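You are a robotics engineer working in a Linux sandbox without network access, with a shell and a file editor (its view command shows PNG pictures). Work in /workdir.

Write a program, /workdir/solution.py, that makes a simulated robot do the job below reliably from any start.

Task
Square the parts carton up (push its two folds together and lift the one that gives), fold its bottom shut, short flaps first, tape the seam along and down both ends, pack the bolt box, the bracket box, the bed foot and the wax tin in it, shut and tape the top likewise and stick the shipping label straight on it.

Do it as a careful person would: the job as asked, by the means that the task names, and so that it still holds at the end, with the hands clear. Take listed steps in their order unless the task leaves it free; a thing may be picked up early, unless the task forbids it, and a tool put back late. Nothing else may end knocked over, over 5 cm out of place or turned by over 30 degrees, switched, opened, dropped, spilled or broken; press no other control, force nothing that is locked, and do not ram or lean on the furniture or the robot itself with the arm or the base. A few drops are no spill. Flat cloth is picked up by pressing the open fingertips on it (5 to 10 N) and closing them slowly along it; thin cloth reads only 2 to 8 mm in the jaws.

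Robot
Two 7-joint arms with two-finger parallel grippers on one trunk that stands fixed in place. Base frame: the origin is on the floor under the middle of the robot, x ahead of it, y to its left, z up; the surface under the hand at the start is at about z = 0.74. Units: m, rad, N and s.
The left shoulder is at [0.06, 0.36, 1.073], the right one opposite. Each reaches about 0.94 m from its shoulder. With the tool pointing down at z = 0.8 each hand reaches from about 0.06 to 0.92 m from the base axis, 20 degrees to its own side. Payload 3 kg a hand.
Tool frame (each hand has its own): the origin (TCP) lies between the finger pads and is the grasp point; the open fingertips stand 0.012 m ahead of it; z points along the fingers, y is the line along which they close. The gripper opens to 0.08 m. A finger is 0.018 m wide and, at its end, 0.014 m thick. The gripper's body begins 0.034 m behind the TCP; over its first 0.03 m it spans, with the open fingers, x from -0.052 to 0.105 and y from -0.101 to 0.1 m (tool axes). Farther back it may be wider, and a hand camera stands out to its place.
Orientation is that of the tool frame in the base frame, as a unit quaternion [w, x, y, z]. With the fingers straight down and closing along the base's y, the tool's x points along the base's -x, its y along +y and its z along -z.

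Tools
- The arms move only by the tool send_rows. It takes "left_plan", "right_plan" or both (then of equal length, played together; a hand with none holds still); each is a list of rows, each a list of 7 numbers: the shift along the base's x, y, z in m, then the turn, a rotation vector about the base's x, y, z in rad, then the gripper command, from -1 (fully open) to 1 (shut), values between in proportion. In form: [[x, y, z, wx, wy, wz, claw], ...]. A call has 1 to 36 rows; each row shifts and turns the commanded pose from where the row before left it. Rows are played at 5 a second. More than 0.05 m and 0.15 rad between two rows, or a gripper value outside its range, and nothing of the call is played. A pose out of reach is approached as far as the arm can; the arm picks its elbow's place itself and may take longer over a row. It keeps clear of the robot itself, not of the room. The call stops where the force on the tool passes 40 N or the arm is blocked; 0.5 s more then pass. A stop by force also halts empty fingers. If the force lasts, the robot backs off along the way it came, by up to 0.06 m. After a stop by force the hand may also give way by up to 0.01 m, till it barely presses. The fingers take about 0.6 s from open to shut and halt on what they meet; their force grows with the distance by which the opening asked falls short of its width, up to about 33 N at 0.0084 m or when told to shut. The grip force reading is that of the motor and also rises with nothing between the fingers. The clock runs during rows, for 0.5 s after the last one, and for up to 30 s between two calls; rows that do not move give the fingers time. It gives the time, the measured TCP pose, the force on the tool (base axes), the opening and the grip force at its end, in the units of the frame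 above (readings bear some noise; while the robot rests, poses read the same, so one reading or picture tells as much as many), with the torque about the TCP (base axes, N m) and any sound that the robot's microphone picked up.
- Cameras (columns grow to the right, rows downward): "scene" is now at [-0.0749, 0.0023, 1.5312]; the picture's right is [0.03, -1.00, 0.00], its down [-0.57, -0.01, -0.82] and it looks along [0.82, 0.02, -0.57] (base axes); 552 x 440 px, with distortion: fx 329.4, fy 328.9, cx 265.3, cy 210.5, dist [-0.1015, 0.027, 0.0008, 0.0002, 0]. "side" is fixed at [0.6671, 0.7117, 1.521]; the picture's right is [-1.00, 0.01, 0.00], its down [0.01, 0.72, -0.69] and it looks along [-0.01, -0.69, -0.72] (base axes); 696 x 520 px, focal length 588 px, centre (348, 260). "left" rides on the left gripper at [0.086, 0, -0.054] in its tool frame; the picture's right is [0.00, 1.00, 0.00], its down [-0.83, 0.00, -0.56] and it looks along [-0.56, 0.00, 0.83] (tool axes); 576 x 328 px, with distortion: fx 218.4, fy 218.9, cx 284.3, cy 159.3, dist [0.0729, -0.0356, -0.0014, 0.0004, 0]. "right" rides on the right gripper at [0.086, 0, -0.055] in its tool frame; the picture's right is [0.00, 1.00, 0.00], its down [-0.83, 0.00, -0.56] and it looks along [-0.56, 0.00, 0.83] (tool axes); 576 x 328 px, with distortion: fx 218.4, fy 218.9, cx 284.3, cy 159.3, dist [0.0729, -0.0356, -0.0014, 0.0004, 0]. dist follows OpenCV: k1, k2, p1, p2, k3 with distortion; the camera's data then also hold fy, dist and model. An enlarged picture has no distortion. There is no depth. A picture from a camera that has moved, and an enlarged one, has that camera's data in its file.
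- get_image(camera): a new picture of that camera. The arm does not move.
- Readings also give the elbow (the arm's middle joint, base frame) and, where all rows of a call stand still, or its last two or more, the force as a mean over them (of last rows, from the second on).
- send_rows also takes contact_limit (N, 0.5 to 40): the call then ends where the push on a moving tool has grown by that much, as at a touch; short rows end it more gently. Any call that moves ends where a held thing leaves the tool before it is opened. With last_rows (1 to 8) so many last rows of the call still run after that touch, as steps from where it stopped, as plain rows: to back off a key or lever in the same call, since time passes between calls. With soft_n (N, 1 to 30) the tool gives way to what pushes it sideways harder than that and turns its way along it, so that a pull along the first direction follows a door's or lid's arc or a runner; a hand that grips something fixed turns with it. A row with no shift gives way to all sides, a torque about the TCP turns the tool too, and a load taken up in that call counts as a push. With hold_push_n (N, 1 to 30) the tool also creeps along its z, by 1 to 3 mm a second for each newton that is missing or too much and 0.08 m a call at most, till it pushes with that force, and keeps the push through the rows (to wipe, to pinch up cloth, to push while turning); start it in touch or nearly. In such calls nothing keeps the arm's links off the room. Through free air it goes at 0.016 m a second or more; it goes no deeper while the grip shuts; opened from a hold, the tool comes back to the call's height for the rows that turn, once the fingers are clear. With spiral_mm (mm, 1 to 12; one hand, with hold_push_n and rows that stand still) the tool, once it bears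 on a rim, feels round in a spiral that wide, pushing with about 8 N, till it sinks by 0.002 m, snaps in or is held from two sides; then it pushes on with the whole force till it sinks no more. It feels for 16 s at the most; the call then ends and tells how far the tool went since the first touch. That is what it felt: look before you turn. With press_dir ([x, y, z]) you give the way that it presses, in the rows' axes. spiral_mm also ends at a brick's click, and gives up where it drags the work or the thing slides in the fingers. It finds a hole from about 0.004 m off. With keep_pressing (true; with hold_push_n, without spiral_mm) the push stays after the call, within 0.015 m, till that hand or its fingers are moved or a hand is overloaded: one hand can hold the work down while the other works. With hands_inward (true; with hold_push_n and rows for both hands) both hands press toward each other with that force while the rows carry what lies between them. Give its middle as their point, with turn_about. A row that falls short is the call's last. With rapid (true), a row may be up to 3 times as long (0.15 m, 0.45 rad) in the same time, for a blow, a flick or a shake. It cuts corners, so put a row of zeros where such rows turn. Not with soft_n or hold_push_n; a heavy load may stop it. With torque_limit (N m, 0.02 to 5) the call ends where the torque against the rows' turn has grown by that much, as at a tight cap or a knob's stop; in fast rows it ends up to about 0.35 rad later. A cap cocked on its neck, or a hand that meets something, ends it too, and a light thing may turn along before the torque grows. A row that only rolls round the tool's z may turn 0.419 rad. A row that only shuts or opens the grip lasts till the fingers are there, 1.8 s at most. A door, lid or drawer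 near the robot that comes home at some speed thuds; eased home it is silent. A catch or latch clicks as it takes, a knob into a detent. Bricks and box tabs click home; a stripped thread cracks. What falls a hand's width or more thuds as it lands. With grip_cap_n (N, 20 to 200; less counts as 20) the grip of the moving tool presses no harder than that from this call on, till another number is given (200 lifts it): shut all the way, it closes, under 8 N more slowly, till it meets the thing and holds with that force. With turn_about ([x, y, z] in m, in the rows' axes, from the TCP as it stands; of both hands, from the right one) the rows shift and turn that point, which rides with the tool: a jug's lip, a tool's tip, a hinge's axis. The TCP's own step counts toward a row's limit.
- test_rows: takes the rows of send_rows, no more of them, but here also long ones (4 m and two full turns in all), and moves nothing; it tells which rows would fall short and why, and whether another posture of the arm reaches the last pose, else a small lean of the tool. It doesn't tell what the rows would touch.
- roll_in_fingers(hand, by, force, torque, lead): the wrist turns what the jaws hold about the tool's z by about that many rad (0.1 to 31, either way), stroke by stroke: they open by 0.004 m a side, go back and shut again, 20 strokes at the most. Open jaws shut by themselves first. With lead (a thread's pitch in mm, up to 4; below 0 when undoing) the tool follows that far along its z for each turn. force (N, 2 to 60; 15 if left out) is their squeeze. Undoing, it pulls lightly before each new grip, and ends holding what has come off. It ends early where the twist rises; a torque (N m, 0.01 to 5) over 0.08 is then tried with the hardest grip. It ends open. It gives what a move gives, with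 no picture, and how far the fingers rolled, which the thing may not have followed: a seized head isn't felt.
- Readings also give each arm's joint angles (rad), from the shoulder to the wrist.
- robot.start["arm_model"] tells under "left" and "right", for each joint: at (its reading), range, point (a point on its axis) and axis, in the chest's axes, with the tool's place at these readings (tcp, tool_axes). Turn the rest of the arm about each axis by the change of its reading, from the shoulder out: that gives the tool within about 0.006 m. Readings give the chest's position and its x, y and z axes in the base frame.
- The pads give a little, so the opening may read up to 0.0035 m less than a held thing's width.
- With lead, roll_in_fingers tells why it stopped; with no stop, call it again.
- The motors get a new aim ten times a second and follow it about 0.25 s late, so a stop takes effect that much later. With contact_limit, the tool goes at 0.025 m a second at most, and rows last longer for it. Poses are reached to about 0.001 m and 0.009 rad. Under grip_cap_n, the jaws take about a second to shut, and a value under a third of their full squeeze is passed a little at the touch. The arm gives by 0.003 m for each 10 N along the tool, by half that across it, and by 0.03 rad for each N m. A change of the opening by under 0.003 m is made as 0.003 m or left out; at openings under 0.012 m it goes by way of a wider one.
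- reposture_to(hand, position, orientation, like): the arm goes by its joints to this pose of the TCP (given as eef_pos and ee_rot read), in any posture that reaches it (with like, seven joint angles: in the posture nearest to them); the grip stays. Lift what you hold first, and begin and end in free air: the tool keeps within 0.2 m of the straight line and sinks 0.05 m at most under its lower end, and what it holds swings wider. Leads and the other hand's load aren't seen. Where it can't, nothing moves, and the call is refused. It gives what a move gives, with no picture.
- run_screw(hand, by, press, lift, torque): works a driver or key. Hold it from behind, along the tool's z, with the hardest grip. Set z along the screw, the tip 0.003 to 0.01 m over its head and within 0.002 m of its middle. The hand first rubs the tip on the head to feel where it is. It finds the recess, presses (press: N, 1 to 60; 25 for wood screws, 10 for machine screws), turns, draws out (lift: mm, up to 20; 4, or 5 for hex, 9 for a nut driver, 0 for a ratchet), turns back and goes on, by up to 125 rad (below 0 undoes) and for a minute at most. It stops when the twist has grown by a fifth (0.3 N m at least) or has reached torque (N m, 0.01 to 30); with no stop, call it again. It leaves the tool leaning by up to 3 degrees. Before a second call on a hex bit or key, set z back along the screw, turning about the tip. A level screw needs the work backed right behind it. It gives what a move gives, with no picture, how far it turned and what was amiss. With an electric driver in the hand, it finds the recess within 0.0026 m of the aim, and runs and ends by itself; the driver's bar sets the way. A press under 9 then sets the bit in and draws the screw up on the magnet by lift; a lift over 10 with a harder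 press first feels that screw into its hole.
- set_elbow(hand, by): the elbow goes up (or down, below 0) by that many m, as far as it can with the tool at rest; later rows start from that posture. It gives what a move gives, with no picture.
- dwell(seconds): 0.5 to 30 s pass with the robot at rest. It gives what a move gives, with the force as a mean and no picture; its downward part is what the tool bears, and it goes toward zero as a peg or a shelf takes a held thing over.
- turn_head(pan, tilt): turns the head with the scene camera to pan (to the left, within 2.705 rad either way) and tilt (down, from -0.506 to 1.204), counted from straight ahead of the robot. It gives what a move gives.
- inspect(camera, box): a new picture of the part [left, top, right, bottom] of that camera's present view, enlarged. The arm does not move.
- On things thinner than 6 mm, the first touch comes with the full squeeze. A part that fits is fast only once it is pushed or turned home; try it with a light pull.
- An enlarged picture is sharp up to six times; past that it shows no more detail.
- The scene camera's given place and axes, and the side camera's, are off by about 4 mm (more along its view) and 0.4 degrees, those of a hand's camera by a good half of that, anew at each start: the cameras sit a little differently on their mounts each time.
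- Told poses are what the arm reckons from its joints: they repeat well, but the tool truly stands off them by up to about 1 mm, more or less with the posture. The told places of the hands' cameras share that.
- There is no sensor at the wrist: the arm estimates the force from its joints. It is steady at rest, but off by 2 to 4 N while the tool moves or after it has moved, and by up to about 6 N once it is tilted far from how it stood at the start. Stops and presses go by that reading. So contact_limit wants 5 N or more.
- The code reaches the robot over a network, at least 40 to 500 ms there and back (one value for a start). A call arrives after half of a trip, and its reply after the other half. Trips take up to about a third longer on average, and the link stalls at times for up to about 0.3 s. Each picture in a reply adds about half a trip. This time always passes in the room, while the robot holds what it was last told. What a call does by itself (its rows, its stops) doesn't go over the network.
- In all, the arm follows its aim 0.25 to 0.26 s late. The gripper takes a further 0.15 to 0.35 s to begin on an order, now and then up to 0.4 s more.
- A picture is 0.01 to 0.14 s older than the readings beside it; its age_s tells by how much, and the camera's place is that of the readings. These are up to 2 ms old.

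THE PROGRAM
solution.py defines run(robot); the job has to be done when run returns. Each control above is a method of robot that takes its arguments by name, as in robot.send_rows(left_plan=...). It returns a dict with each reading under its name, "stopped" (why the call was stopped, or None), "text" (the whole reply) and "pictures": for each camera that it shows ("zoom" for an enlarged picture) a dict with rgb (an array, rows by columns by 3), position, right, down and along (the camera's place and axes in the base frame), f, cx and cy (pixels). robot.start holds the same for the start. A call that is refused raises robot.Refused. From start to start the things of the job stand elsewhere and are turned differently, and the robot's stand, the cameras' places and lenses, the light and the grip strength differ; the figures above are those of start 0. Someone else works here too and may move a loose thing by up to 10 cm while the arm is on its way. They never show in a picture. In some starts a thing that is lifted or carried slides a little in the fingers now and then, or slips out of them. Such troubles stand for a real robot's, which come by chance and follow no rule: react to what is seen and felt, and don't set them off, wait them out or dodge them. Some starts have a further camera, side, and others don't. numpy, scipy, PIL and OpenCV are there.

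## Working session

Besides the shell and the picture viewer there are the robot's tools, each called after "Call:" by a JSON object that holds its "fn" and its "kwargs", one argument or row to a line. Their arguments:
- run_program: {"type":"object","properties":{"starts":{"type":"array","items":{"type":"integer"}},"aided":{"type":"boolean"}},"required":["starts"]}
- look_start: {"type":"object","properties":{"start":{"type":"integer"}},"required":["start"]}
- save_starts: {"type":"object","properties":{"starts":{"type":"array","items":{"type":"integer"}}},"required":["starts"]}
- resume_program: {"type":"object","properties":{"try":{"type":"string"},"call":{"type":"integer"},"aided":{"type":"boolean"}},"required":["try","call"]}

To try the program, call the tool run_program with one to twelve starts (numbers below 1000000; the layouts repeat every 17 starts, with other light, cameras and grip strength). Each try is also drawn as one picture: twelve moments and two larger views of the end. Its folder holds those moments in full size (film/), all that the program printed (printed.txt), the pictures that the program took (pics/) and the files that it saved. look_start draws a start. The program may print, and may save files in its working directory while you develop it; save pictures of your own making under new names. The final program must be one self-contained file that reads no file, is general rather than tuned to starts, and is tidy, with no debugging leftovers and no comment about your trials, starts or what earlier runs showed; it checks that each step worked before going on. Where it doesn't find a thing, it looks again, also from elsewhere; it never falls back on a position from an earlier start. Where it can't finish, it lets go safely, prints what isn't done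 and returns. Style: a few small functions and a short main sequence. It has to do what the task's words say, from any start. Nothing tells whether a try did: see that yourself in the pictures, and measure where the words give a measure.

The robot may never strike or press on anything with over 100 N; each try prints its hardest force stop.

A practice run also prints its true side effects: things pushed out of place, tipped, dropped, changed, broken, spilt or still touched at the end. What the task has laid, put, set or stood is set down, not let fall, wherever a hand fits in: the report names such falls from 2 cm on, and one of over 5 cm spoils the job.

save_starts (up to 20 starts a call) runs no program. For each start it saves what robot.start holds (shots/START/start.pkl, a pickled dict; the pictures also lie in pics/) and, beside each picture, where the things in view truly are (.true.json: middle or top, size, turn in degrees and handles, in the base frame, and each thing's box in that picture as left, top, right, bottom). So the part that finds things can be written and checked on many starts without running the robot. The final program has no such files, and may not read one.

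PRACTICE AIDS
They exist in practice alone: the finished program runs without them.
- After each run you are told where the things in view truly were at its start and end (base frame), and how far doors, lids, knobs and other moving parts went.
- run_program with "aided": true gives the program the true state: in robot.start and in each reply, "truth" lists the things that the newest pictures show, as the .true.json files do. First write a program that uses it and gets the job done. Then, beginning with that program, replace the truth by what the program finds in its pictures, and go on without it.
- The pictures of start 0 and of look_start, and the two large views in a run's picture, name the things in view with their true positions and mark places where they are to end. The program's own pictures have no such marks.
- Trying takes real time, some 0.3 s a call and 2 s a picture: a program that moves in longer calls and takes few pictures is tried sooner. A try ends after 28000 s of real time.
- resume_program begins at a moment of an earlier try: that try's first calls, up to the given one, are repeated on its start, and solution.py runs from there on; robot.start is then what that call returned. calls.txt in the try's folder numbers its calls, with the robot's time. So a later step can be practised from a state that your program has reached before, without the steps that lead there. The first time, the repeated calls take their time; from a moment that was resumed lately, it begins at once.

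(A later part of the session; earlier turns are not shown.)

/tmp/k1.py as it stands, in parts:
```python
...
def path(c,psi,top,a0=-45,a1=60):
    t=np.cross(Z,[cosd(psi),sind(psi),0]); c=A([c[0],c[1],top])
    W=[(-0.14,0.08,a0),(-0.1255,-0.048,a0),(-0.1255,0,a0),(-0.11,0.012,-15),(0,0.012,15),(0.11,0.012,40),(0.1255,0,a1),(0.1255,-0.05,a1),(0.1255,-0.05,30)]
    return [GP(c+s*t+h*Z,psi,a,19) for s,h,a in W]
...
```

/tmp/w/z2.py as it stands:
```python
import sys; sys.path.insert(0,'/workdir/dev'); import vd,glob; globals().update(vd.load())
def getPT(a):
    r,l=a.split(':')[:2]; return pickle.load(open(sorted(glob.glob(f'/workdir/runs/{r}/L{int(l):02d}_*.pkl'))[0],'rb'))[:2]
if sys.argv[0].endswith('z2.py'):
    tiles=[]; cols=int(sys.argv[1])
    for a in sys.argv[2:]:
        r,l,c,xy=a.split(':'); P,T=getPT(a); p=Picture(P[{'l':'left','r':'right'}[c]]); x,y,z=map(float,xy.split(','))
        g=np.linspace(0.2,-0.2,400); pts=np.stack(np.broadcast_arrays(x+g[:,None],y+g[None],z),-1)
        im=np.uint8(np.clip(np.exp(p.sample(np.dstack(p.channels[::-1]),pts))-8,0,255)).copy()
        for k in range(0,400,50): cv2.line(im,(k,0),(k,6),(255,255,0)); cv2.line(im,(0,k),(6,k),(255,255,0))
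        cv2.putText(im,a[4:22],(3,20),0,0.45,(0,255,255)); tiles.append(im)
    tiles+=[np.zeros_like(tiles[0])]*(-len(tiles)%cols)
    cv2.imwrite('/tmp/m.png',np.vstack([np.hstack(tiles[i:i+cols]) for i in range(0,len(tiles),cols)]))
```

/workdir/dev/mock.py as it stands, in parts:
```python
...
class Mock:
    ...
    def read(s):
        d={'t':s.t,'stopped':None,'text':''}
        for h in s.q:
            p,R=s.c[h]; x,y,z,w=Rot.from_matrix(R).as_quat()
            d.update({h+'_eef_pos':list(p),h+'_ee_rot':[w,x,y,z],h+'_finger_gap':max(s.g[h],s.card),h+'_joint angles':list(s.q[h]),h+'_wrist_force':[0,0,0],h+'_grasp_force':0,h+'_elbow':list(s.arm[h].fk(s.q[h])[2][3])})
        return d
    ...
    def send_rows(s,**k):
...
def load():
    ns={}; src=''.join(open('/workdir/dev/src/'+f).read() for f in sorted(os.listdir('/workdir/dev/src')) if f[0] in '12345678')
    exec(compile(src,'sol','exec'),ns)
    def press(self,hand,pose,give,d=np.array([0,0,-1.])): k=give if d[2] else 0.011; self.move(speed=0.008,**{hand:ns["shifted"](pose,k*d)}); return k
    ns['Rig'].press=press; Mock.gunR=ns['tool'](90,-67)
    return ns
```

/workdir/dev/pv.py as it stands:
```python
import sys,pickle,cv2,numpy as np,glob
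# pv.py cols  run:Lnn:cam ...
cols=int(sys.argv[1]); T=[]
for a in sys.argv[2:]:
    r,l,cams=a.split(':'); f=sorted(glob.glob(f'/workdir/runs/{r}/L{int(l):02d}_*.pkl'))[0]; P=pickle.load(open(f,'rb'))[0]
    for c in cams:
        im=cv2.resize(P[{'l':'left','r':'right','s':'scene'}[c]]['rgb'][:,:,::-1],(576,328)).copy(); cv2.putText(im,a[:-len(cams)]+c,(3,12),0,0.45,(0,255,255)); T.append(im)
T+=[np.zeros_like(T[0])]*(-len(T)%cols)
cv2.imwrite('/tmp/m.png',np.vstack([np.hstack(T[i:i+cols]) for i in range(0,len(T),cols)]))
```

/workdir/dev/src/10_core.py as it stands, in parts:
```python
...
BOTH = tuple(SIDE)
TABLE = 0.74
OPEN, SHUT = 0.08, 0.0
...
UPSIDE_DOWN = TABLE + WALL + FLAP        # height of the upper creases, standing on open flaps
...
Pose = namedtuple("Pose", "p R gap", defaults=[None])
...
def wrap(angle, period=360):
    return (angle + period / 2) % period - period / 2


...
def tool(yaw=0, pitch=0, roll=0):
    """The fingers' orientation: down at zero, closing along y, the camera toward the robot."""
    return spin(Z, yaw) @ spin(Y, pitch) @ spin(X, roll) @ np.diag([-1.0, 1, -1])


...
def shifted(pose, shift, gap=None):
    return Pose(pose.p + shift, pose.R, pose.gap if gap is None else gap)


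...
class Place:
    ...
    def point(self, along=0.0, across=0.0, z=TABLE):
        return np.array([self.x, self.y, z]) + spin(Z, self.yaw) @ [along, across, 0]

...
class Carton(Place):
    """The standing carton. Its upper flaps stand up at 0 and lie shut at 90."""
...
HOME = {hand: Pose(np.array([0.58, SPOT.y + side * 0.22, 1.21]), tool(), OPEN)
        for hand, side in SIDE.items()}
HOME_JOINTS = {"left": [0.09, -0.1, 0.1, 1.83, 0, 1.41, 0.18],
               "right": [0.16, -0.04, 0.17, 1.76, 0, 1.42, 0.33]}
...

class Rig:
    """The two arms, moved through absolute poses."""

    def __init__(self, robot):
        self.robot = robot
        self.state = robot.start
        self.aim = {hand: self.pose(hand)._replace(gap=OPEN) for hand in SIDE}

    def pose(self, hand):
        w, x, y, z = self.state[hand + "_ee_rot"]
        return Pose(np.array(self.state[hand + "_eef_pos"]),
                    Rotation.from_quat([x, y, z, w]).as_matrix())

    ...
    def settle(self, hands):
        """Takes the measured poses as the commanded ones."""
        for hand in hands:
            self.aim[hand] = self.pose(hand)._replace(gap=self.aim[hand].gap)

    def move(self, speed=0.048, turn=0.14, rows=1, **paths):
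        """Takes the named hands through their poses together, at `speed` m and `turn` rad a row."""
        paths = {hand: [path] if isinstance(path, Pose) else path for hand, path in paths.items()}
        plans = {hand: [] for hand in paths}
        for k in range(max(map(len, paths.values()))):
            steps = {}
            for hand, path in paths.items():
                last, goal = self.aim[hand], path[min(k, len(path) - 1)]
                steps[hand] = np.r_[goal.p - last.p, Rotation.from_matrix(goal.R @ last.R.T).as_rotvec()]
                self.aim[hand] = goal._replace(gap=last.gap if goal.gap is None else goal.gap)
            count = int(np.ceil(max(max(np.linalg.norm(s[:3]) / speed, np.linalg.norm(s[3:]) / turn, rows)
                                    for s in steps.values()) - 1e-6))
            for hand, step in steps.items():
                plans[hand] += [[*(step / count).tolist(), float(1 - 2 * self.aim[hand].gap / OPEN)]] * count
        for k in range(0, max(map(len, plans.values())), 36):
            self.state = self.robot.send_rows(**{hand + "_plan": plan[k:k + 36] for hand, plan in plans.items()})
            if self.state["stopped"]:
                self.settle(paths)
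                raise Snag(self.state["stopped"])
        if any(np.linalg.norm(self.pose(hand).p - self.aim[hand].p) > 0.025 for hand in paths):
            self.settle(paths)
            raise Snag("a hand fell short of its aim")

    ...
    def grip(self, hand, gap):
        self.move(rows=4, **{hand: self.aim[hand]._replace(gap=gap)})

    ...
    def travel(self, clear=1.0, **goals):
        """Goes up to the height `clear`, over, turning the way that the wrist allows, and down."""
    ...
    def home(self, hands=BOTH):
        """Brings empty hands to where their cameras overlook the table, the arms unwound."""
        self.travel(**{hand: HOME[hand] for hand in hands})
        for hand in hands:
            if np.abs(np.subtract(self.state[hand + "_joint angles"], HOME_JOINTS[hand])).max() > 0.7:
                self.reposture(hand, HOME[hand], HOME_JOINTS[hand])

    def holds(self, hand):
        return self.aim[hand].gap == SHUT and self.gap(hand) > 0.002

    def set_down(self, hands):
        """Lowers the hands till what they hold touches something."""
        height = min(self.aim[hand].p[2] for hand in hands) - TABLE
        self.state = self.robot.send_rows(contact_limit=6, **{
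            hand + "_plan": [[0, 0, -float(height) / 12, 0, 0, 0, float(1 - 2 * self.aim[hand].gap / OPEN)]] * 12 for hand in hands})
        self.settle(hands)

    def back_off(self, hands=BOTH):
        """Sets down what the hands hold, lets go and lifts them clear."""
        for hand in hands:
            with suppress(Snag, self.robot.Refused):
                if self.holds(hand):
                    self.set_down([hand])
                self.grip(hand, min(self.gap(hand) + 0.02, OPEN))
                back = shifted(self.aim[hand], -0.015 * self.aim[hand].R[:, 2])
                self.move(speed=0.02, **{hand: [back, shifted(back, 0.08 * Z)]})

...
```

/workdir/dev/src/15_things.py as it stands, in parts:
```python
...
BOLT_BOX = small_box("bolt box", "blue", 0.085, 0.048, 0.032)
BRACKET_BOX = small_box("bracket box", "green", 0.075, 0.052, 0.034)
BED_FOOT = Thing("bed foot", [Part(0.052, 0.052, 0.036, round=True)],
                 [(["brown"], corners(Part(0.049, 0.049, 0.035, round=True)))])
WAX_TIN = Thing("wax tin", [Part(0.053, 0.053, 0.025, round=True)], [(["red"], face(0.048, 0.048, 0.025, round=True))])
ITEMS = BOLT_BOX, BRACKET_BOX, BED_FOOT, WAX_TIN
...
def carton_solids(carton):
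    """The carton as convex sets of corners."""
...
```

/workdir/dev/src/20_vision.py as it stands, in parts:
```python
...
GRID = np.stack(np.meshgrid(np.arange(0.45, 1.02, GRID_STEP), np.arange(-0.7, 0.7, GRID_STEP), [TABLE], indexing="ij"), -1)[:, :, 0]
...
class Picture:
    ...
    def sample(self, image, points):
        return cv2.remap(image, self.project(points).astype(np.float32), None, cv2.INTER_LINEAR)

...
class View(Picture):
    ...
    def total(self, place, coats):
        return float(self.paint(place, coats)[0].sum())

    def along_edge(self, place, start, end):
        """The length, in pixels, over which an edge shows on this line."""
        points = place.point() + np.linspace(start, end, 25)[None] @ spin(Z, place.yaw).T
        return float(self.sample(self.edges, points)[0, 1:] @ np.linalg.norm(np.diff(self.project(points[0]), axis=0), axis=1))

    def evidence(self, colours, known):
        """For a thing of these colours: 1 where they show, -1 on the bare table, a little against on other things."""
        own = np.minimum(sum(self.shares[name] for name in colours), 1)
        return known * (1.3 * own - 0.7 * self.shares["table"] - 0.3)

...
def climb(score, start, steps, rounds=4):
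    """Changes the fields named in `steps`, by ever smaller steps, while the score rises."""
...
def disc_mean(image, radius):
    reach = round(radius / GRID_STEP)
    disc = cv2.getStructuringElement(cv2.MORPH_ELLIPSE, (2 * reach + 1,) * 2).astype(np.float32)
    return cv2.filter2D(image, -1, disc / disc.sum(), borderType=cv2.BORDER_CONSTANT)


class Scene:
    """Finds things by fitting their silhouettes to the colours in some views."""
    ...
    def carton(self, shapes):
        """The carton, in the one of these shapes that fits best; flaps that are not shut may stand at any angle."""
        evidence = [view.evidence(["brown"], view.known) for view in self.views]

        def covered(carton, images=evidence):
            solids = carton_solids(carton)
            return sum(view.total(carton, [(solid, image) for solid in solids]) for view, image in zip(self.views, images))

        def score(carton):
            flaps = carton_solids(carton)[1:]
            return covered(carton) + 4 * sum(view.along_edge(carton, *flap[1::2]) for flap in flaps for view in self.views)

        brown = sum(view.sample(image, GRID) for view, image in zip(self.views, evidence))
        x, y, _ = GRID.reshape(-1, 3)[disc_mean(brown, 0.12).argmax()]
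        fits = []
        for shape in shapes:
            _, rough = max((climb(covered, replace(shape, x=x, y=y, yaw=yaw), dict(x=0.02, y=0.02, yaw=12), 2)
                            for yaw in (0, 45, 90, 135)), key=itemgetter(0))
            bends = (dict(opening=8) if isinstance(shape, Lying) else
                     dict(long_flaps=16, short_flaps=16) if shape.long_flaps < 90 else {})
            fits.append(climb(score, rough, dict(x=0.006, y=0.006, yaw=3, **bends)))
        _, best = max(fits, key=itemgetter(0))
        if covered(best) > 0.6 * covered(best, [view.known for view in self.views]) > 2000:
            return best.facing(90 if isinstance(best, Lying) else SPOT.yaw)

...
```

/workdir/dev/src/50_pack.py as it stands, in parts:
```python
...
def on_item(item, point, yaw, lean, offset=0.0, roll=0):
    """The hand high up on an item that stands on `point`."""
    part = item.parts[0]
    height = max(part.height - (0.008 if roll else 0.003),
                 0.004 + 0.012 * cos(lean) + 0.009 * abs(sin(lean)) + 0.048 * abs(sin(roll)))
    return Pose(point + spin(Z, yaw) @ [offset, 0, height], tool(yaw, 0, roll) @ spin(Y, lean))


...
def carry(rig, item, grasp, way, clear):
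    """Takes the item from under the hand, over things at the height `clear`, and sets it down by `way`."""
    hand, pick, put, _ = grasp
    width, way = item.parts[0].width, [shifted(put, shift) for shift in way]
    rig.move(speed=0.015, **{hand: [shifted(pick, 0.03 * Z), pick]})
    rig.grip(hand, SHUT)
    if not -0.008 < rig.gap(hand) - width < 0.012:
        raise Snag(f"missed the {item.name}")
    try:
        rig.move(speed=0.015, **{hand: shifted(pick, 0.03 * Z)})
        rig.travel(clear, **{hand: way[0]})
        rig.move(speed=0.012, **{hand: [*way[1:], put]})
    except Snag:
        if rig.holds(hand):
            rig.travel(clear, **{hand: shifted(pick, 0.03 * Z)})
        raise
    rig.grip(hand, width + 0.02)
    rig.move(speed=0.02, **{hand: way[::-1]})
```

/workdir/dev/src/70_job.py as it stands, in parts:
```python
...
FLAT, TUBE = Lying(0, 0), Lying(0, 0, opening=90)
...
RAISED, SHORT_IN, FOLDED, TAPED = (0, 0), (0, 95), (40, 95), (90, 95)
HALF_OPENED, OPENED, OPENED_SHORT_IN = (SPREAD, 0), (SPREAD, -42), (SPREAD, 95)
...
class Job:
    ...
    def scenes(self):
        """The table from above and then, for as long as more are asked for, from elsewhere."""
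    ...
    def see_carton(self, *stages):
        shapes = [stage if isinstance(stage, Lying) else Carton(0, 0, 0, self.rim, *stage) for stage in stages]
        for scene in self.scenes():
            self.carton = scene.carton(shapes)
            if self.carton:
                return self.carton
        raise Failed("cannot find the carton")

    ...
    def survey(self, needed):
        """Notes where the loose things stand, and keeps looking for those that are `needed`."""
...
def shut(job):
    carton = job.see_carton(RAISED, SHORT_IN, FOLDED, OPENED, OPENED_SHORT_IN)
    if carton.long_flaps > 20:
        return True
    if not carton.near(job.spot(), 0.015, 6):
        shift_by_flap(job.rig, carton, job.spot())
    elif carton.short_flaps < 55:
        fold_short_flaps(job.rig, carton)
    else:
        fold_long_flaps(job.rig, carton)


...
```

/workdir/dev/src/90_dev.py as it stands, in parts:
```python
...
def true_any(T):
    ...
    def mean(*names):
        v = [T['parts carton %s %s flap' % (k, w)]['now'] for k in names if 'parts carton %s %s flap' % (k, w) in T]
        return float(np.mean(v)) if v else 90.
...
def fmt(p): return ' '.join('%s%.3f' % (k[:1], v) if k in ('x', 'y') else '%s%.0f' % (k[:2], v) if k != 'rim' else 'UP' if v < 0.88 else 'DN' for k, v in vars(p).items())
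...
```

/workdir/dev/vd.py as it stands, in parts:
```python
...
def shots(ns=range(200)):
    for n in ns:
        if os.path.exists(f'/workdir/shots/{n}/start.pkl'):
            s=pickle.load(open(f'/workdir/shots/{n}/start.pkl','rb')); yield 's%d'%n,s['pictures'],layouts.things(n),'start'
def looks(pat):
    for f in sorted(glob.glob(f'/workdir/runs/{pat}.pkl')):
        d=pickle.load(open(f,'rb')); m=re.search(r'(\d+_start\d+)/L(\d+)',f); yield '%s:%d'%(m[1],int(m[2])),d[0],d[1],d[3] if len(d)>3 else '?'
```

View /tmp/m.png

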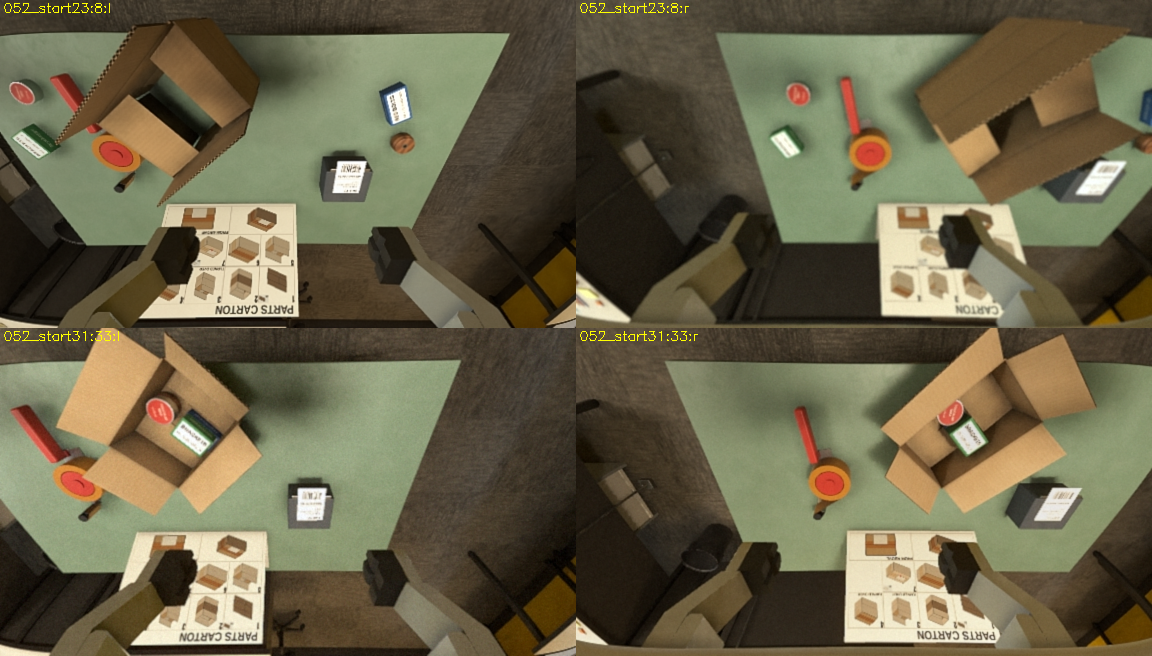

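```bash
cd /tmp/w; cat > c5.py <<'E'
import sys; sys.argv=['x']; sys.path.insert(0,'/tmp/w')
from z2 import *
def funcs(a):
    P,T=getPT(a); S=Scene([P[h] for h in BOTH]); ev=[v.evidence(['brown'],v.known) for v in S.views]
    cov=lambda c: sum(v.total(c,[(s,im) for s in carton_solids(c)]) for v,im in zip(S.views,ev))
    edge=lambda c: [4*sum(v.along_edge(c,*f[1::2]) for f in carton_solids(c)[1:]) for v in S.views]
    brown = sum(v.sample(im, GRID) for v, im in zip(S.views, ev)); x, y, _ = GRID.reshape(-1, 3)[disc_mean(brown, 0.12).argmax()]
    return S,true_any(T),cov,edge,x,y
for a in '052_start23:8','052_start23:6','052_start19:7':
    S,c,cov,edge,x,y=funcs(a); f=S.carton([Carton(0,0,0,c.rim,*s) for s in (RAISED,SHORT_IN)]); print(a,fmt(c),'|',fmt(f))
    print(' '.join('%d:%d+%d'%(s,cov(replace(f,short_flaps=s))-cov(f),sum(edge(replace(f,short_flaps=s)))) for s in range(-15,125,10)))
S,c,cov,edge,x,y=funcs('052_start31:33'); print(x,y,cov(c))
for yaw in range(0,180,15):
    t,r=climb(cov,Carton(x,y,yaw,c.rim,*OPENED),dict(x=.02,y=.02,yaw=12),2); print(yaw,int(t),fmt(r))
E
python3 c5.py
```

```text
052_start23:8 x0.643 y0.076 ya-49 DN lo-1 sh104 sk-3 | x0.646 y0.072 ya-50 DN lo0 sh46 sk0
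-15:-6904+1944 -5:-5830+1987 5:-4036+1973 15:-2199+1963 25:-868+2056 35:-159+2199 45:0+2331 55:0+2147 65:0+2220 75:0+2222 85:0+2181 95:0+2149 105:0+2236 115:0+2129
052_start23:6 x0.641 y0.077 ya-45 DN lo0 sh0 sk-6 | x0.638 y0.075 ya-45 DN lo4 sh4 sk0
-15:-2258+2167 -5:-1116+2449 5:-88+2859 15:-1859+2312 25:-3569+2328 35:-4590+2337 45:-5189+2437 55:-5189+2307 65:-5189+2295 75:-5189+2279 85:-5189+2342 95:-5189+2293 105:-5189+2261 115:-5189+2250Traceback (most recent call last):
  File "/tmp/w/c5.py", line 10, in <module>
    S,c,cov,edge,x,y=funcs(a); f=S.carton([Carton(0,0,0,c.rim,*s) for s in (RAISED,SHORT_IN)]); print(a,fmt(c),'|',fmt(f))
                                                        ^^^^^
AttributeError: 'Lying' object has no attribute 'rim'
```

```bash
cd /tmp/w; sed -i "s/^for a in '052_start23:8'.*/for a in ():/" c5.py; python3 c5.py
```

```text
0.7700000000000002 0.01500000000000068 33062.234375
0 28212 x0.650 y0.045 ya24 UP lo-65 sh-42 sk0
15 28273 x0.650 y0.045 ya21 UP lo-65 sh-42 sk0
30 28263 x0.650 y0.035 ya60 UP lo-65 sh-42 sk0
45 28273 x0.650 y0.045 ya21 UP lo-65 sh-42 sk0
60 28212 x0.650 y0.045 ya24 UP lo-65 sh-42 sk0
75 33094 x0.650 y0.035 ya135 UP lo-65 sh-42 sk0
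90 27316 x0.670 y0.035 ya78 UP lo-65 sh-42 sk0
105 33094 x0.650 y0.035 ya135 UP lo-65 sh-42 sk0
120 32509 x0.650 y0.035 ya132 UP lo-65 sh-42 sk0
135 28273 x0.650 y0.045 ya201 UP lo-65 sh-42 sk0
150 28212 x0.650 y0.045 ya204 UP lo-65 sh-42 sk0
165 28273 x0.650 y0.045 ya201 UP lo-65 sh-42 sk0
```

```bash
cd /workdir/dev; python3 - <<'E'
def sub(f,a,b,n=1):
    s=open('src/'+f).read(); assert s.count(a)>=1,(f,a); open('src/'+f,'w').write(s.replace(a,b) if n==0 else s.replace(a,b,n))
sub('20_vision.py','''            _, rough = max((climb(covered, replace(shape, x=x, y=y, yaw=yaw), dict(x=0.02, y=0.02, yaw=12), 2)
                            for yaw in (0, 45, 90, 135)), key=itemgetter(0))
''','''            _, rough = max((climb(covered, replace(shape, x=x, y=y, yaw=yaw), dict(x=0.02, y=0.02), 2)
                            for yaw in range(15, 180, 30)), key=itemgetter(0))
            _, rough = climb(covered, rough, dict(x=0.01, y=0.01, yaw=8), 2)
''')
sub('70_job.py','carton.short_flaps < 55','carton.short_flaps < 30')
E
cat > /tmp/w/c6.py <<'E'
import sys,time; sys.path.insert(0,'/workdir/dev'); import vd; globals().update(vd.load())
from multiprocessing import Pool
from collections import defaultdict
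ST=dict(start=[FLAT],lay_out=[FLAT],gather=[FLAT],square=[FLAT,TUBE],stand=[FLAT,TUBE,RAISED],shut=[RAISED,SHORT_IN,FOLDED,OPENED,OPENED_SHORT_IN],tape=[FOLDED,TAPED],turn=[TAPED],spread=[RAISED,HALF_OPENED,OPENED],label=[TAPED])
def one(a):
    name,P,T,step=a
    if not all(h in P for h in BOTH) or 'parts carton' not in T or step!='start' and abs(P['left']['position'][2]-1.265)>0.02: return
    c=true_any(T)
    if step=='turn' and c.rim<0.88 or step=='stand' and isinstance(c,Lying) and c.opening<60: return
    f=Scene([P[h] for h in BOTH]).carton([s if isinstance(s,Lying) else Carton(0,0,0,getattr(c,'rim',UPSIDE_DOWN),*s) for s in ST.get(step,[OPENED])])
    return name,step,c,f
if __name__=='__main__':
    cv2.setNumThreads(1); R=[r for r in Pool(4).imap(one,(x for s in sys.argv[1:] for x in (vd.shots() if s=='shots' else vd.looks(s)))) if r]; E_=defaultdict(list)
    for name,step,c,f in R:
        if f is None or type(f)!=type(c): print(name,step,fmt(c),'|',f); continue
        e=[1e3*(f.x-c.x),1e3*(f.y-c.y),wrap(f.yaw-c.yaw,180)]
        wrong=isinstance(c,Carton) and step in('shut','spread') and ((c.short_flaps>30)!=(f.short_flaps>=30) and c.long_flaps<20 or abs(c.long_flaps-f.long_flaps)>15)
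        if np.hypot(*e[:2])>9 or abs(e[2])>3.5 or wrong: print(name,step,fmt(c),'|',fmt(f))
        E_[step[:4]].append(e)
    for k,v in E_.items(): v=np.array(v); print(k,len(v),v.mean(0).round(1),v.std(0).round(1),abs(v).max(0).round(1))
E
cd /tmp/w; nproc; time python3 c6.py shots '052*/L*'
```

```text
2
real	0m0.461s
user	0m0.586s
sys	0m0.058s
```

```bash
cd /tmp/w; python3 - <<'E'
s=open('c6.py').read()
s=s.replace("R=[r for r in Pool(4).imap(one,(x for s in sys.argv[1:] for x in (vd.shots() if s=='shots' else vd.looks(s)))) if r]","R=[r for r in map(one,(x for s in sys.argv[1:] for x in (vd.shots() if s=='shots' else vd.looks(s)))) if r]").replace("if __name__=='__main__':","if 1:")
open('c6.py','w').write(s)
E
(timeout 570 python3 c6.py shots '052_start1*/L*' '052_start2[1-5]/L*' > a.txt &  timeout 570 python3 c6.py '052_start2[6-9]/L*' '052_start3*/L*' > b.txt; wait); cat a.txt b.txt
```

```text
star 34 [0.4 0.7 0.2] [1.7 1.7 0.5] [4.  5.7 1.5]
lay_ 8 [-0.6 -1.4  0.1] [1.8 2.1 0.5] [4.5 3.5 0.8]
gath 4 [-3.7  0.3  0.1] [2.7 0.9 0.3] [6.  1.8 0.5]
squa 9 [-1.8 -1.  -0.3] [1.3 1.6 0.6] [4.5 2.9 1.1]
stan 5 [-2.1  0.1 -0.8] [2.3 1.9 0.6] [5.4 2.5 1.5]
shut 23 [ 0.9 -2.3 -0.3] [1.4 2.1 0.5] [3.5 5.5 1. ]
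tape 8 [-0.3 -1.7 -0.2] [0.9 1.3 0.7] [1.9 3.8 1.5]
turn 4 [-0.6 -1.9 -1.6] [1.1 0.8 0.4] [1.9 2.5 2.2]
spre 9 [-0.9 -1.1  0.4] [2.3 1.9 0.6] [6.1 4.  1.5]
pack 13 [-0.7  0.1  0.3] [1.9 0.6 0.5] [3.6 1.5 1.1]
labe 6 [-0.9 -1.1  0.5] [1.6 1.6 0.5] [3.9 2.6 1.5]
052_start33:9 square x0.616 y0.095 ya91 op86 | x0.602 y0.093 ya180 op56
lay_ 6 [-0.9 -1.1  0.3] [2.2 0.7 0.3] [3.7 2.2 0.9]
gath 5 [-2.4 -0.5  0.6] [1.1 0.8 0.2] [3.7 2.  0.9]
squa 12 [-2.4  0.6  7.7] [ 4.2  2.6 24.5] [14.1  3.8 88.9]
stan 7 [-3.2  1.6 -0.4] [1.4 2.8 0.4] [5.8 6.5 0.8]
shut 25 [-0.7  0.2 -0. ] [2.  2.  0.6] [4.5 3.9 1. ]
tape 21 [-1.8  1.6  0. ] [1.9 2.8 0.7] [5.3 5.3 1.8]
turn 7 [-1.2 -0.7 -0.5] [1.8 1.9 0.5] [5.3 3.5 1.4]
spre 15 [-1.4  0.6  0.5] [2.5 2.2 0.6] [5.7 5.  2.2]
pack 23 [-1.4  1.5  0.5] [2.2 2.2 0.5] [5.5 4.8 1.5]
labe 10 [-1.7 -0.7  0.5] [1.5 2.1 0.5] [3.9 3.5 1.5]
```

```bash
cd /workdir/dev; python3 - <<'E'
def sub(f,a,b,n=1):
    s=open('src/'+f).read(); assert s.count(a)>=1,(f,a); open('src/'+f,'w').write(s.replace(a,b) if n==0 else s.replace(a,b,n))
sub('20_vision.py','''            _, rough = max((climb(covered, replace(shape, x=x, y=y, yaw=yaw), dict(x=0.02, y=0.02), 2)
                            for yaw in range(15, 180, 30)), key=itemgetter(0))
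            _, rough = climb(covered, rough, dict(x=0.01, y=0.01, yaw=8), 2)
''','''            _, centred = climb(covered, replace(shape, x=x, y=y), dict(x=0.02, y=0.02), 1)
            _, rough = max((climb(covered, replace(centred, yaw=yaw), dict(x=0.016, y=0.016, yaw=8), 3)
                            for yaw in range(0, 180, 30)), key=itemgetter(0))
''')
E
cd /tmp/w; time (timeout 570 python3 c6.py shots '052_start1*/L*' '052_start2[1-5]/L*' > a.txt &  timeout 570 python3 c6.py '052_start2[6-9]/L*' '052_start3*/L*' > b.txt; wait); cat a.txt b.txt | grep -E '\|'; cat a.txt b.txt | grep -v '|' | awk '{printf "%s %s; ", $1, substr($0, match($0,/\[[^[]*$/))}'
```

```text
star [3.3 5.5 1.8]; lay_ [5.5 4.  1. ]; gath [5.5 1.8 0.8]; squa [4.  3.5 1.4]; stan [5.4 1.9 1.8]; shut [3.9 4.8 1. ]; tape [1.9 4.1 1.8]; turn [2.2 2.2 2. ]; spre [5.9 3.1 1. ]; pack [5.1 1.8 1. ]; labe [1.9 3.6 1. ]; lay_ [3.7 2.  1. ]; gath [4.5 1.5 1.1]; squa [6.9 4.  2. ]; stan [6.  7.2 1. ]; shut [5.  3.5 1.1]; tape [5.3 5.  2. ]; turn [4.5 3.5 1.5]; spre [5.2 4.6 2.6]; pack [4.7 5.3 1. ]; labe [4.2 3.2 1.8]; 
real	1m21.216s
user	2m22.986s
sys	0m1.113s
```

```bash
cd /workdir/dev; python3 - <<'E'
def sub(f,a,b,n=1):
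    s=open('src/'+f).read(); assert s.count(a)>=1,(f,a); open('src/'+f,'w').write(s.replace(a,b) if n==0 else s.replace(a,b,n))
f='10_core.py'
s=open('src/'+f).read()
a=s.index('    def set_down'); b=s.index('    def back_off')
s=s[:a]+'''    def set_down(self, hands, lowest=TABLE, force=6):
        """Lowers the hands till what they hold touches something, but no deeper than to `lowest`."""
        step = float(lowest - min(self.aim[hand].p[2] for hand in hands)) / 12
        self.state = self.robot.send_rows(contact_limit=force, **{
            hand + "_plan": [[0, 0, step, 0, 0, 0, claw(self.aim[hand].gap)]] * 12 for hand in hands})
        self.settle(hands)

'''+s[b:]
open('src/'+f,'w').write(s)
sub(f,'float(1 - 2 * self.aim[hand].gap / OPEN)]] * count','claw(self.aim[hand].gap)]] * count')
sub(f,'''class Rig:''','''def claw(gap):
    return float(1 - 2 * gap / OPEN)


class Rig:''')
sub('50_pack.py','''        rig.move(speed=0.012, **{hand: [*way[1:], put]})
''','''        rig.move(speed=0.012, **{hand: way})
''')
sub('50_pack.py','''        raise
    rig.grip(hand, width + 0.02)''','''        raise
    rig.set_down([hand], put.p[2], force=12)
    rig.grip(hand, width + 0.02)''')
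E
cat > t11.py <<'E'
FIRST = LAST = 0
def finish(job):
    rig = job.rig; job.see_carton(FOLDED); job.survey(ITEMS)
    for item, hand, yaw, goal, pitch in (WAX_TIN, 'right', 0, (0.78, -0.47), -110), (BED_FOOT, 'left', 0, (0.68, 0.28), -65), (BRACKET_BOX, 'right', 53, (0.72, -0.52), -110), (BOLT_BOX, 'left', 101 - 180, (0.72, 0.5), -110):
        try:
            p = job.places[item.name]; pick = on_item(item, p.point(), yaw, -30 if item is not WAX_TIN else -20)
            rig.travel(1.0, **{hand: shifted(pick, 0.04 * Z, OPEN)}); rig.move(speed=0.02, **{hand: pick}); rig.grip(hand, SHUT); rig.move(**{hand: shifted(pick, 0.12 * Z)})
            rig.move(**{hand: [Pose(np.array([*goal, 0.88]), tool(0, -30)), Pose(np.array([*goal, 0.87]), tool(0, pitch))]}); rig.grip(hand, OPEN); rig.move(**{hand: Pose(np.array([*goal, 1.0]), tool(0, -30))})
        except Snag: rig.back_off([hand])
        rig.home([hand])
    for _ in job.scenes(): pass
E
./mk t11.py
```

```text
(no output)
```

Call:
{"fn": "resume_program", "kwargs": {
  "try": "049_start17",
  "call": 78,
  "aided": true
}}

```text
start 17: the program ran to its end; ended at 253 s after 37 calls; force stops 0; side effects: pk bolts was dropped, not set down; pk brackets was dropped, not set down; pk foot was dropped, not set down; pk wax was dropped, not set down; bolt box was let fall 7 cm into its place; bracket box was let fall 9 cm into its place; picture: runs/056_start17/film.png
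truly, at the start (base frame, m): parts carton middle [0.671, 0.064, 0.742], turned -86.0 degrees; bolt box middle [0.893, 0.164, 0.756], turned 136.0 degrees; parts carton inside top [0.627, 0.061, 0.818], turned -86.0 degrees; bracket box middle [0.895, -0.18, 0.757], turned -3.0 degrees; bed foot middle [0.67, 0.346, 0.758], turned 161.0 degrees; wax tin middle [0.79, -0.465, 0.752], turned -170.0 degrees; shipping label middle [0.8, 0.323, 0.815], turned -74.0 degrees; label feeder middle [0.83, 0.331, 0.777], turned -74.0 degrees; parts carton left bottom flap middle [0.584, 0.094, 0.748], turned to 0.0 degrees (shut 90.0, open 0.0); parts carton left wall middle [0.669, 0.1, 0.748], turned to 2.0 degrees (shut 90.0, open 0.0); parts carton right bottom flap middle [0.599, -0.126, 0.744], turned to -0.0 degrees (shut 90.0, open 0.0); parts carton back bottom flap middle [0.593, -0.091, 0.751], turned to 0.0 degrees (shut 90.0, open 0.0); parts carton left top flap middle [0.754, 0.105, 0.748], turned to 0.0 degrees (shut 90.0, open 0.0); parts carton front bottom flap middle [0.583, 0.059, 0.742], turned to 0.0 degrees (shut 90.0, open 0.0); parts carton front top flap middle [0.76, 0.07, 0.742], turned to 0.0 degrees (shut 90.0, open 0.0); parts carton right wall middle [0.684, -0.12, 0.744], turned to 2.0 degrees (shut 90.0, open 0.0)
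truly, at the end (base frame, m): parts carton middle [0.601, -0.003, 0.866], turned -47.0 degrees; bolt box middle [0.724, 0.5, 0.782], turned -180.0 degrees; parts carton inside top [0.656, 0.049, 0.911], turned -47.0 degrees; bracket box middle [0.729, -0.518, 0.777], turned -180.0 degrees; bed foot middle [0.752, 0.292, 0.765], turned 84.0 degrees; wax tin middle [0.922, -0.47, 0.752], turned -7.0 degrees; shipping label middle [0.8, 0.323, 0.815], turned -74.0 degrees; label feeder middle [0.83, 0.331, 0.777], turned -74.0 degrees; parts carton front bottom flap middle [0.621, 0.015, 0.944], turned to 46.0 degrees (shut 90.0, open 0.0); parts carton right bottom flap middle [0.711, -0.006, 0.909], turned to 95.8 degrees (shut 90.0, open 0.0); parts carton back bottom flap middle [0.696, 0.078, 0.942], turned to 48.7 degrees (shut 90.0, open 0.0); parts carton left wall middle [0.582, 0.128, 0.866], turned to 87.4 degrees (shut 90.0, open 0.0); parts carton right wall middle [0.736, -0.034, 0.866], turned to 87.4 degrees (shut 90.0, open 0.0); parts carton left bottom flap middle [0.607, 0.099, 0.913], turned to 91.0 degrees (shut 90.0, open 0.0); parts carton back wall middle [0.717, 0.097, 0.866], turned to 92.6 degrees (shut 90.0, open 0.0); parts carton left top flap middle [0.582, 0.128, 0.782], turned to 0.0 degrees (shut 90.0, open 0.0)
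truly, parts that move: parts carton left bottom flap turns from 90 (shut) to 0 (open) degrees: 0 at the start, 0 to 91 on the way, 91 at the end; parts carton left wall turns from 90 (shut) to 0 (open) degrees: 2 at the start, 2 to 87.4 on the way, 87.4 at the end; parts carton right bottom flap turns from 90 (shut) to 0 (open) degrees: -0 at the start, -0 to 95.8 on the way, 95.8 at the end; parts carton back bottom flap turns from 90 (shut) to 0 (open) degrees: 0 at the start, 0 to 48.7 on the way, 48.7 at the end; parts carton left top flap turns from 90 (shut) to 0 (open) degrees: 0 at the start, 0 to 0 on the way, 0 at the end; parts carton front bottom flap turns from 90 (shut) to 0 (open) degrees: 0 at the start, 0 to 46 on the way, 46 at the end; parts carton front top flap turns from 90 (shut) to 0 (open) degrees: 0 at the start, 0 to 1.2 on the way, 1.2 at the end; parts carton right wall turns from 90 (shut) to 0 (open) degrees: 2 at the start, 2 to 87.4 on the way, 87.4 at the end
```

```bash
cd /workdir/dev; ./lg 1; python3 pv.py 2 056_start17:2:lr 056_start17:3:lr
```

```text
12:32:19
== 056_start17
166.1 #3 L01 x0.659 y0.047 ya-47 DN lo47 sh93 sk-3
 saw DN lo50 sh81 e-3,4,-0.5
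!.179.1 #8 finish r F0,-1,-3 e-0,0,5 g51.2 r0.67 right hand out of reach, approached as far as the arm can: row 8 (row 8: joint 5 at its end (1 is at
!.251.2 #36 finish l F0,1,-2 e-1,-0,-9 g80.0 r0.12 left hand out of reach, approached as far as the arm can: row 10 (row 10: joint 6 at its end (1 is a
! STOP home 243 call 37 a hand fell short of its aim
!.252.6 #37 home/tr left hand out of reach, approached as far as the arm can: row 2 (row 2: joint 5, 6 at its end (1 is 
! EXC Snag('a hand fell short of its aim') [('finish', 1671), ('home', 243), ('travel', 228), ('_logged', 1511), ('move', 201)]Traceback (most recent call last):
  File "/workdir/dev/pv.py", line 5, in <module>
    r,l,cams=a.split(':'); f=sorted(glob.glob(f'/workdir/runs/{r}/L{int(l):02d}_*.pkl'))[0]; P=pickle.load(open(f,'rb'))[0]
                             ~~~~~~~~~~~~~~~~~~~~~~~~~~~~~~~~~~~~~~~~~~~~~~~~~~~~~~~~~~~^^^
IndexError: list index out of range
```

View /tmp/m.png

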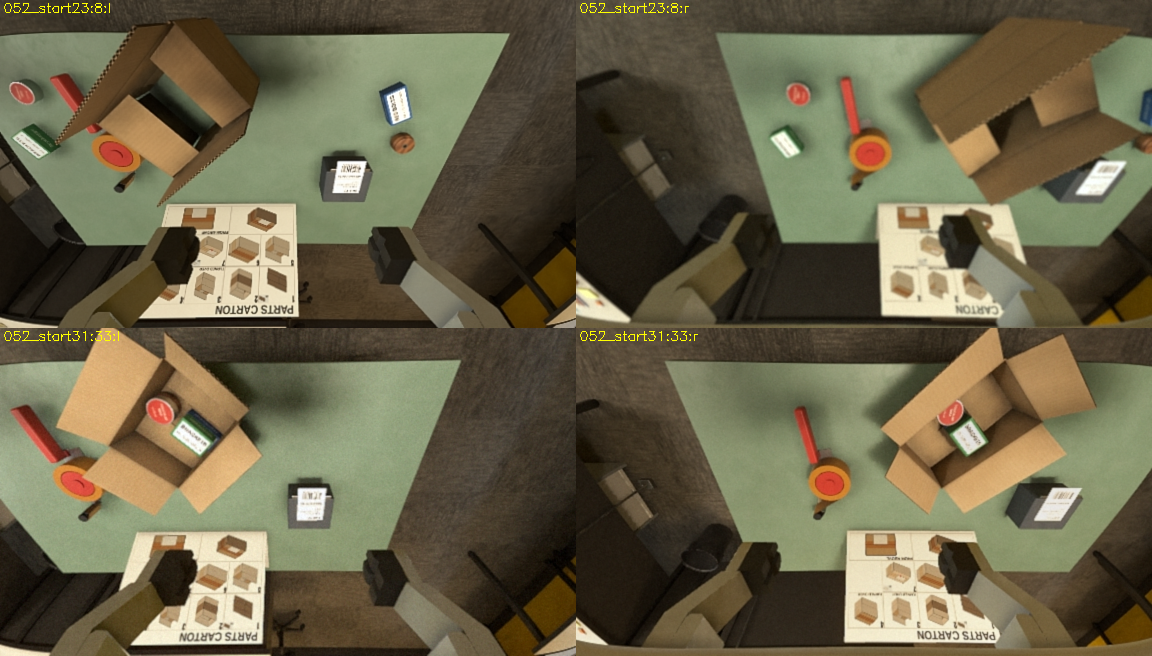

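```bash
cd /workdir/dev; python3 - <<'E'
def sub(f,a,b,n=1):
    s=open('src/'+f).read(); assert s.count(a)>=1,(f,a); open('src/'+f,'w').write(s.replace(a,b) if n==0 else s.replace(a,b,n))
sub('10_core.py','''        self.travel(**{hand: HOME[hand] for hand in hands})
        for hand in hands:
            if np.abs(np.subtract(self.state[hand + "_joint angles"], HOME_JOINTS[hand])).max() > 0.7:
''','''        try:
            self.travel(**{hand: HOME[hand] for hand in hands})
        except Snag:
            if self.state["stopped"]:
                raise
        for hand in hands:
            wound = np.abs(np.subtract(self.state[hand + "_joint angles"], HOME_JOINTS[hand])).max() > 0.7
            if wound or np.linalg.norm(self.pose(hand).p - HOME[hand].p) > 0.02:
''')
E
cat > t12.py <<'E'
FIRST = LAST = 0
def finish(job):
    for _ in job.scenes(): pass
E
./mk t12.py; tail -2 ../runs/056_start17/calls.txt
```

```text
114 251.2 s send_rows
115 252.6 s send_rows
```

Call:
{"fn": "resume_program", "kwargs": {
  "try": "056_start17",
  "call": 115,
  "aided": true
}}

```text
start 17: the program ran to its end; ended at 270 s after 16 calls; force stops 0; side effects: pk bolts was dropped, not set down; pk brackets was dropped, not set down; pk foot was dropped, not set down; pk wax was dropped, not set down; bolt box was let fall 7 cm into its place; bracket box was let fall 9 cm into its place; picture: runs/057_start17/film.png
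truly, at the start (base frame, m): parts carton middle [0.671, 0.064, 0.742], turned -86.0 degrees; bolt box middle [0.893, 0.164, 0.756], turned 136.0 degrees; parts carton inside top [0.627, 0.061, 0.818], turned -86.0 degrees; bracket box middle [0.895, -0.18, 0.757], turned -3.0 degrees; bed foot middle [0.67, 0.346, 0.758], turned 161.0 degrees; wax tin middle [0.79, -0.465, 0.752], turned -170.0 degrees; shipping label middle [0.8, 0.323, 0.815], turned -74.0 degrees; label feeder middle [0.83, 0.331, 0.777], turned -74.0 degrees; parts carton left bottom flap middle [0.584, 0.094, 0.748], turned to 0.0 degrees (shut 90.0, open 0.0); parts carton left wall middle [0.669, 0.1, 0.748], turned to 2.0 degrees (shut 90.0, open 0.0); parts carton right bottom flap middle [0.599, -0.126, 0.744], turned to -0.0 degrees (shut 90.0, open 0.0); parts carton back bottom flap middle [0.593, -0.091, 0.751], turned to 0.0 degrees (shut 90.0, open 0.0); parts carton left top flap middle [0.754, 0.105, 0.748], turned to 0.0 degrees (shut 90.0, open 0.0); parts carton front bottom flap middle [0.583, 0.059, 0.742], turned to 0.0 degrees (shut 90.0, open 0.0); parts carton front top flap middle [0.76, 0.07, 0.742], turned to 0.0 degrees (shut 90.0, open 0.0); parts carton right wall middle [0.684, -0.12, 0.744], turned to 2.0 degrees (shut 90.0, open 0.0)
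truly, at the end (base frame, m): parts carton middle [0.601, -0.003, 0.866], turned -47.0 degrees; bolt box middle [0.724, 0.5, 0.782], turned -180.0 degrees; parts carton inside top [0.656, 0.049, 0.911], turned -47.0 degrees; bracket box middle [0.729, -0.518, 0.777], turned -180.0 degrees; bed foot middle [0.752, 0.292, 0.765], turned 84.0 degrees; wax tin middle [0.922, -0.47, 0.752], turned -7.0 degrees; shipping label middle [0.8, 0.323, 0.815], turned -74.0 degrees; parts carton left bottom flap middle [0.607, 0.099, 0.913], turned to 91.0 degrees (shut 90.0, open 0.0); parts carton front bottom flap middle [0.621, 0.015, 0.944], turned to 46.0 degrees (shut 90.0, open 0.0); parts carton left wall middle [0.582, 0.128, 0.866], turned to 87.4 degrees (shut 90.0, open 0.0); parts carton back bottom flap middle [0.696, 0.078, 0.942], turned to 48.7 degrees (shut 90.0, open 0.0); parts carton right bottom flap middle [0.711, -0.006, 0.909], turned to 95.8 degrees (shut 90.0, open 0.0)
truly, parts that move: parts carton left bottom flap turns from 90 (shut) to 0 (open) degrees: 0 at the start, 0 to 91 on the way, 91 at the end; parts carton left wall turns from 90 (shut) to 0 (open) degrees: 2 at the start, 2 to 87.4 on the way, 87.4 at the end; parts carton right bottom flap turns from 90 (shut) to 0 (open) degrees: -0 at the start, -0 to 95.8 on the way, 95.8 at the end; parts carton back bottom flap turns from 90 (shut) to 0 (open) degrees: 0 at the start, 0 to 48.7 on the way, 48.7 at the end; parts carton left top flap turns from 90 (shut) to 0 (open) degrees: 0 at the start, 0 to 0 on the way, 0 at the end; parts carton front bottom flap turns from 90 (shut) to 0 (open) degrees: 0 at the start, 0 to 46 on the way, 46 at the end; parts carton front top flap turns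 from 90 (shut) to 0 (open) degrees: 0 at the start, 0 to 1.2 on the way, 1.2 at the end; parts carton right wall turns from 90 (shut) to 0 (open) degrees: 2 at the start, 2 to 87.4 on the way, 87.4 at the end
```

```bash
cd /workdir/dev; ./lg 1 | cut -c1-150; python3 pv.py 2 057_start17:1:lr 057_start17:3:lr
```

```text
12:35:19
== 057_start17
! STOP home 244 call 1 a hand fell short of its aim
!.253.6 #1 home/tr left hand out of reach, approached as far as the arm can: row 2 (row 2: joint 5, 6 at its end (1 is 
258.9 #4 L01 x0.659 y0.047 ya-47 DN lo47 sh93 sk-3
261.4 #7 L02 x0.659 y0.047 ya-47 DN lo47 sh93 sk-3
264.0 #10 L03 x0.659 y0.047 ya-47 DN lo47 sh93 sk-3
266.8 #13 L04 x0.659 y0.047 ya-47 DN lo47 sh93 sk-3
269.4 #16 L05 x0.659 y0.047 ya-47 DN lo47 sh93 sk-3
DONE t=269
```

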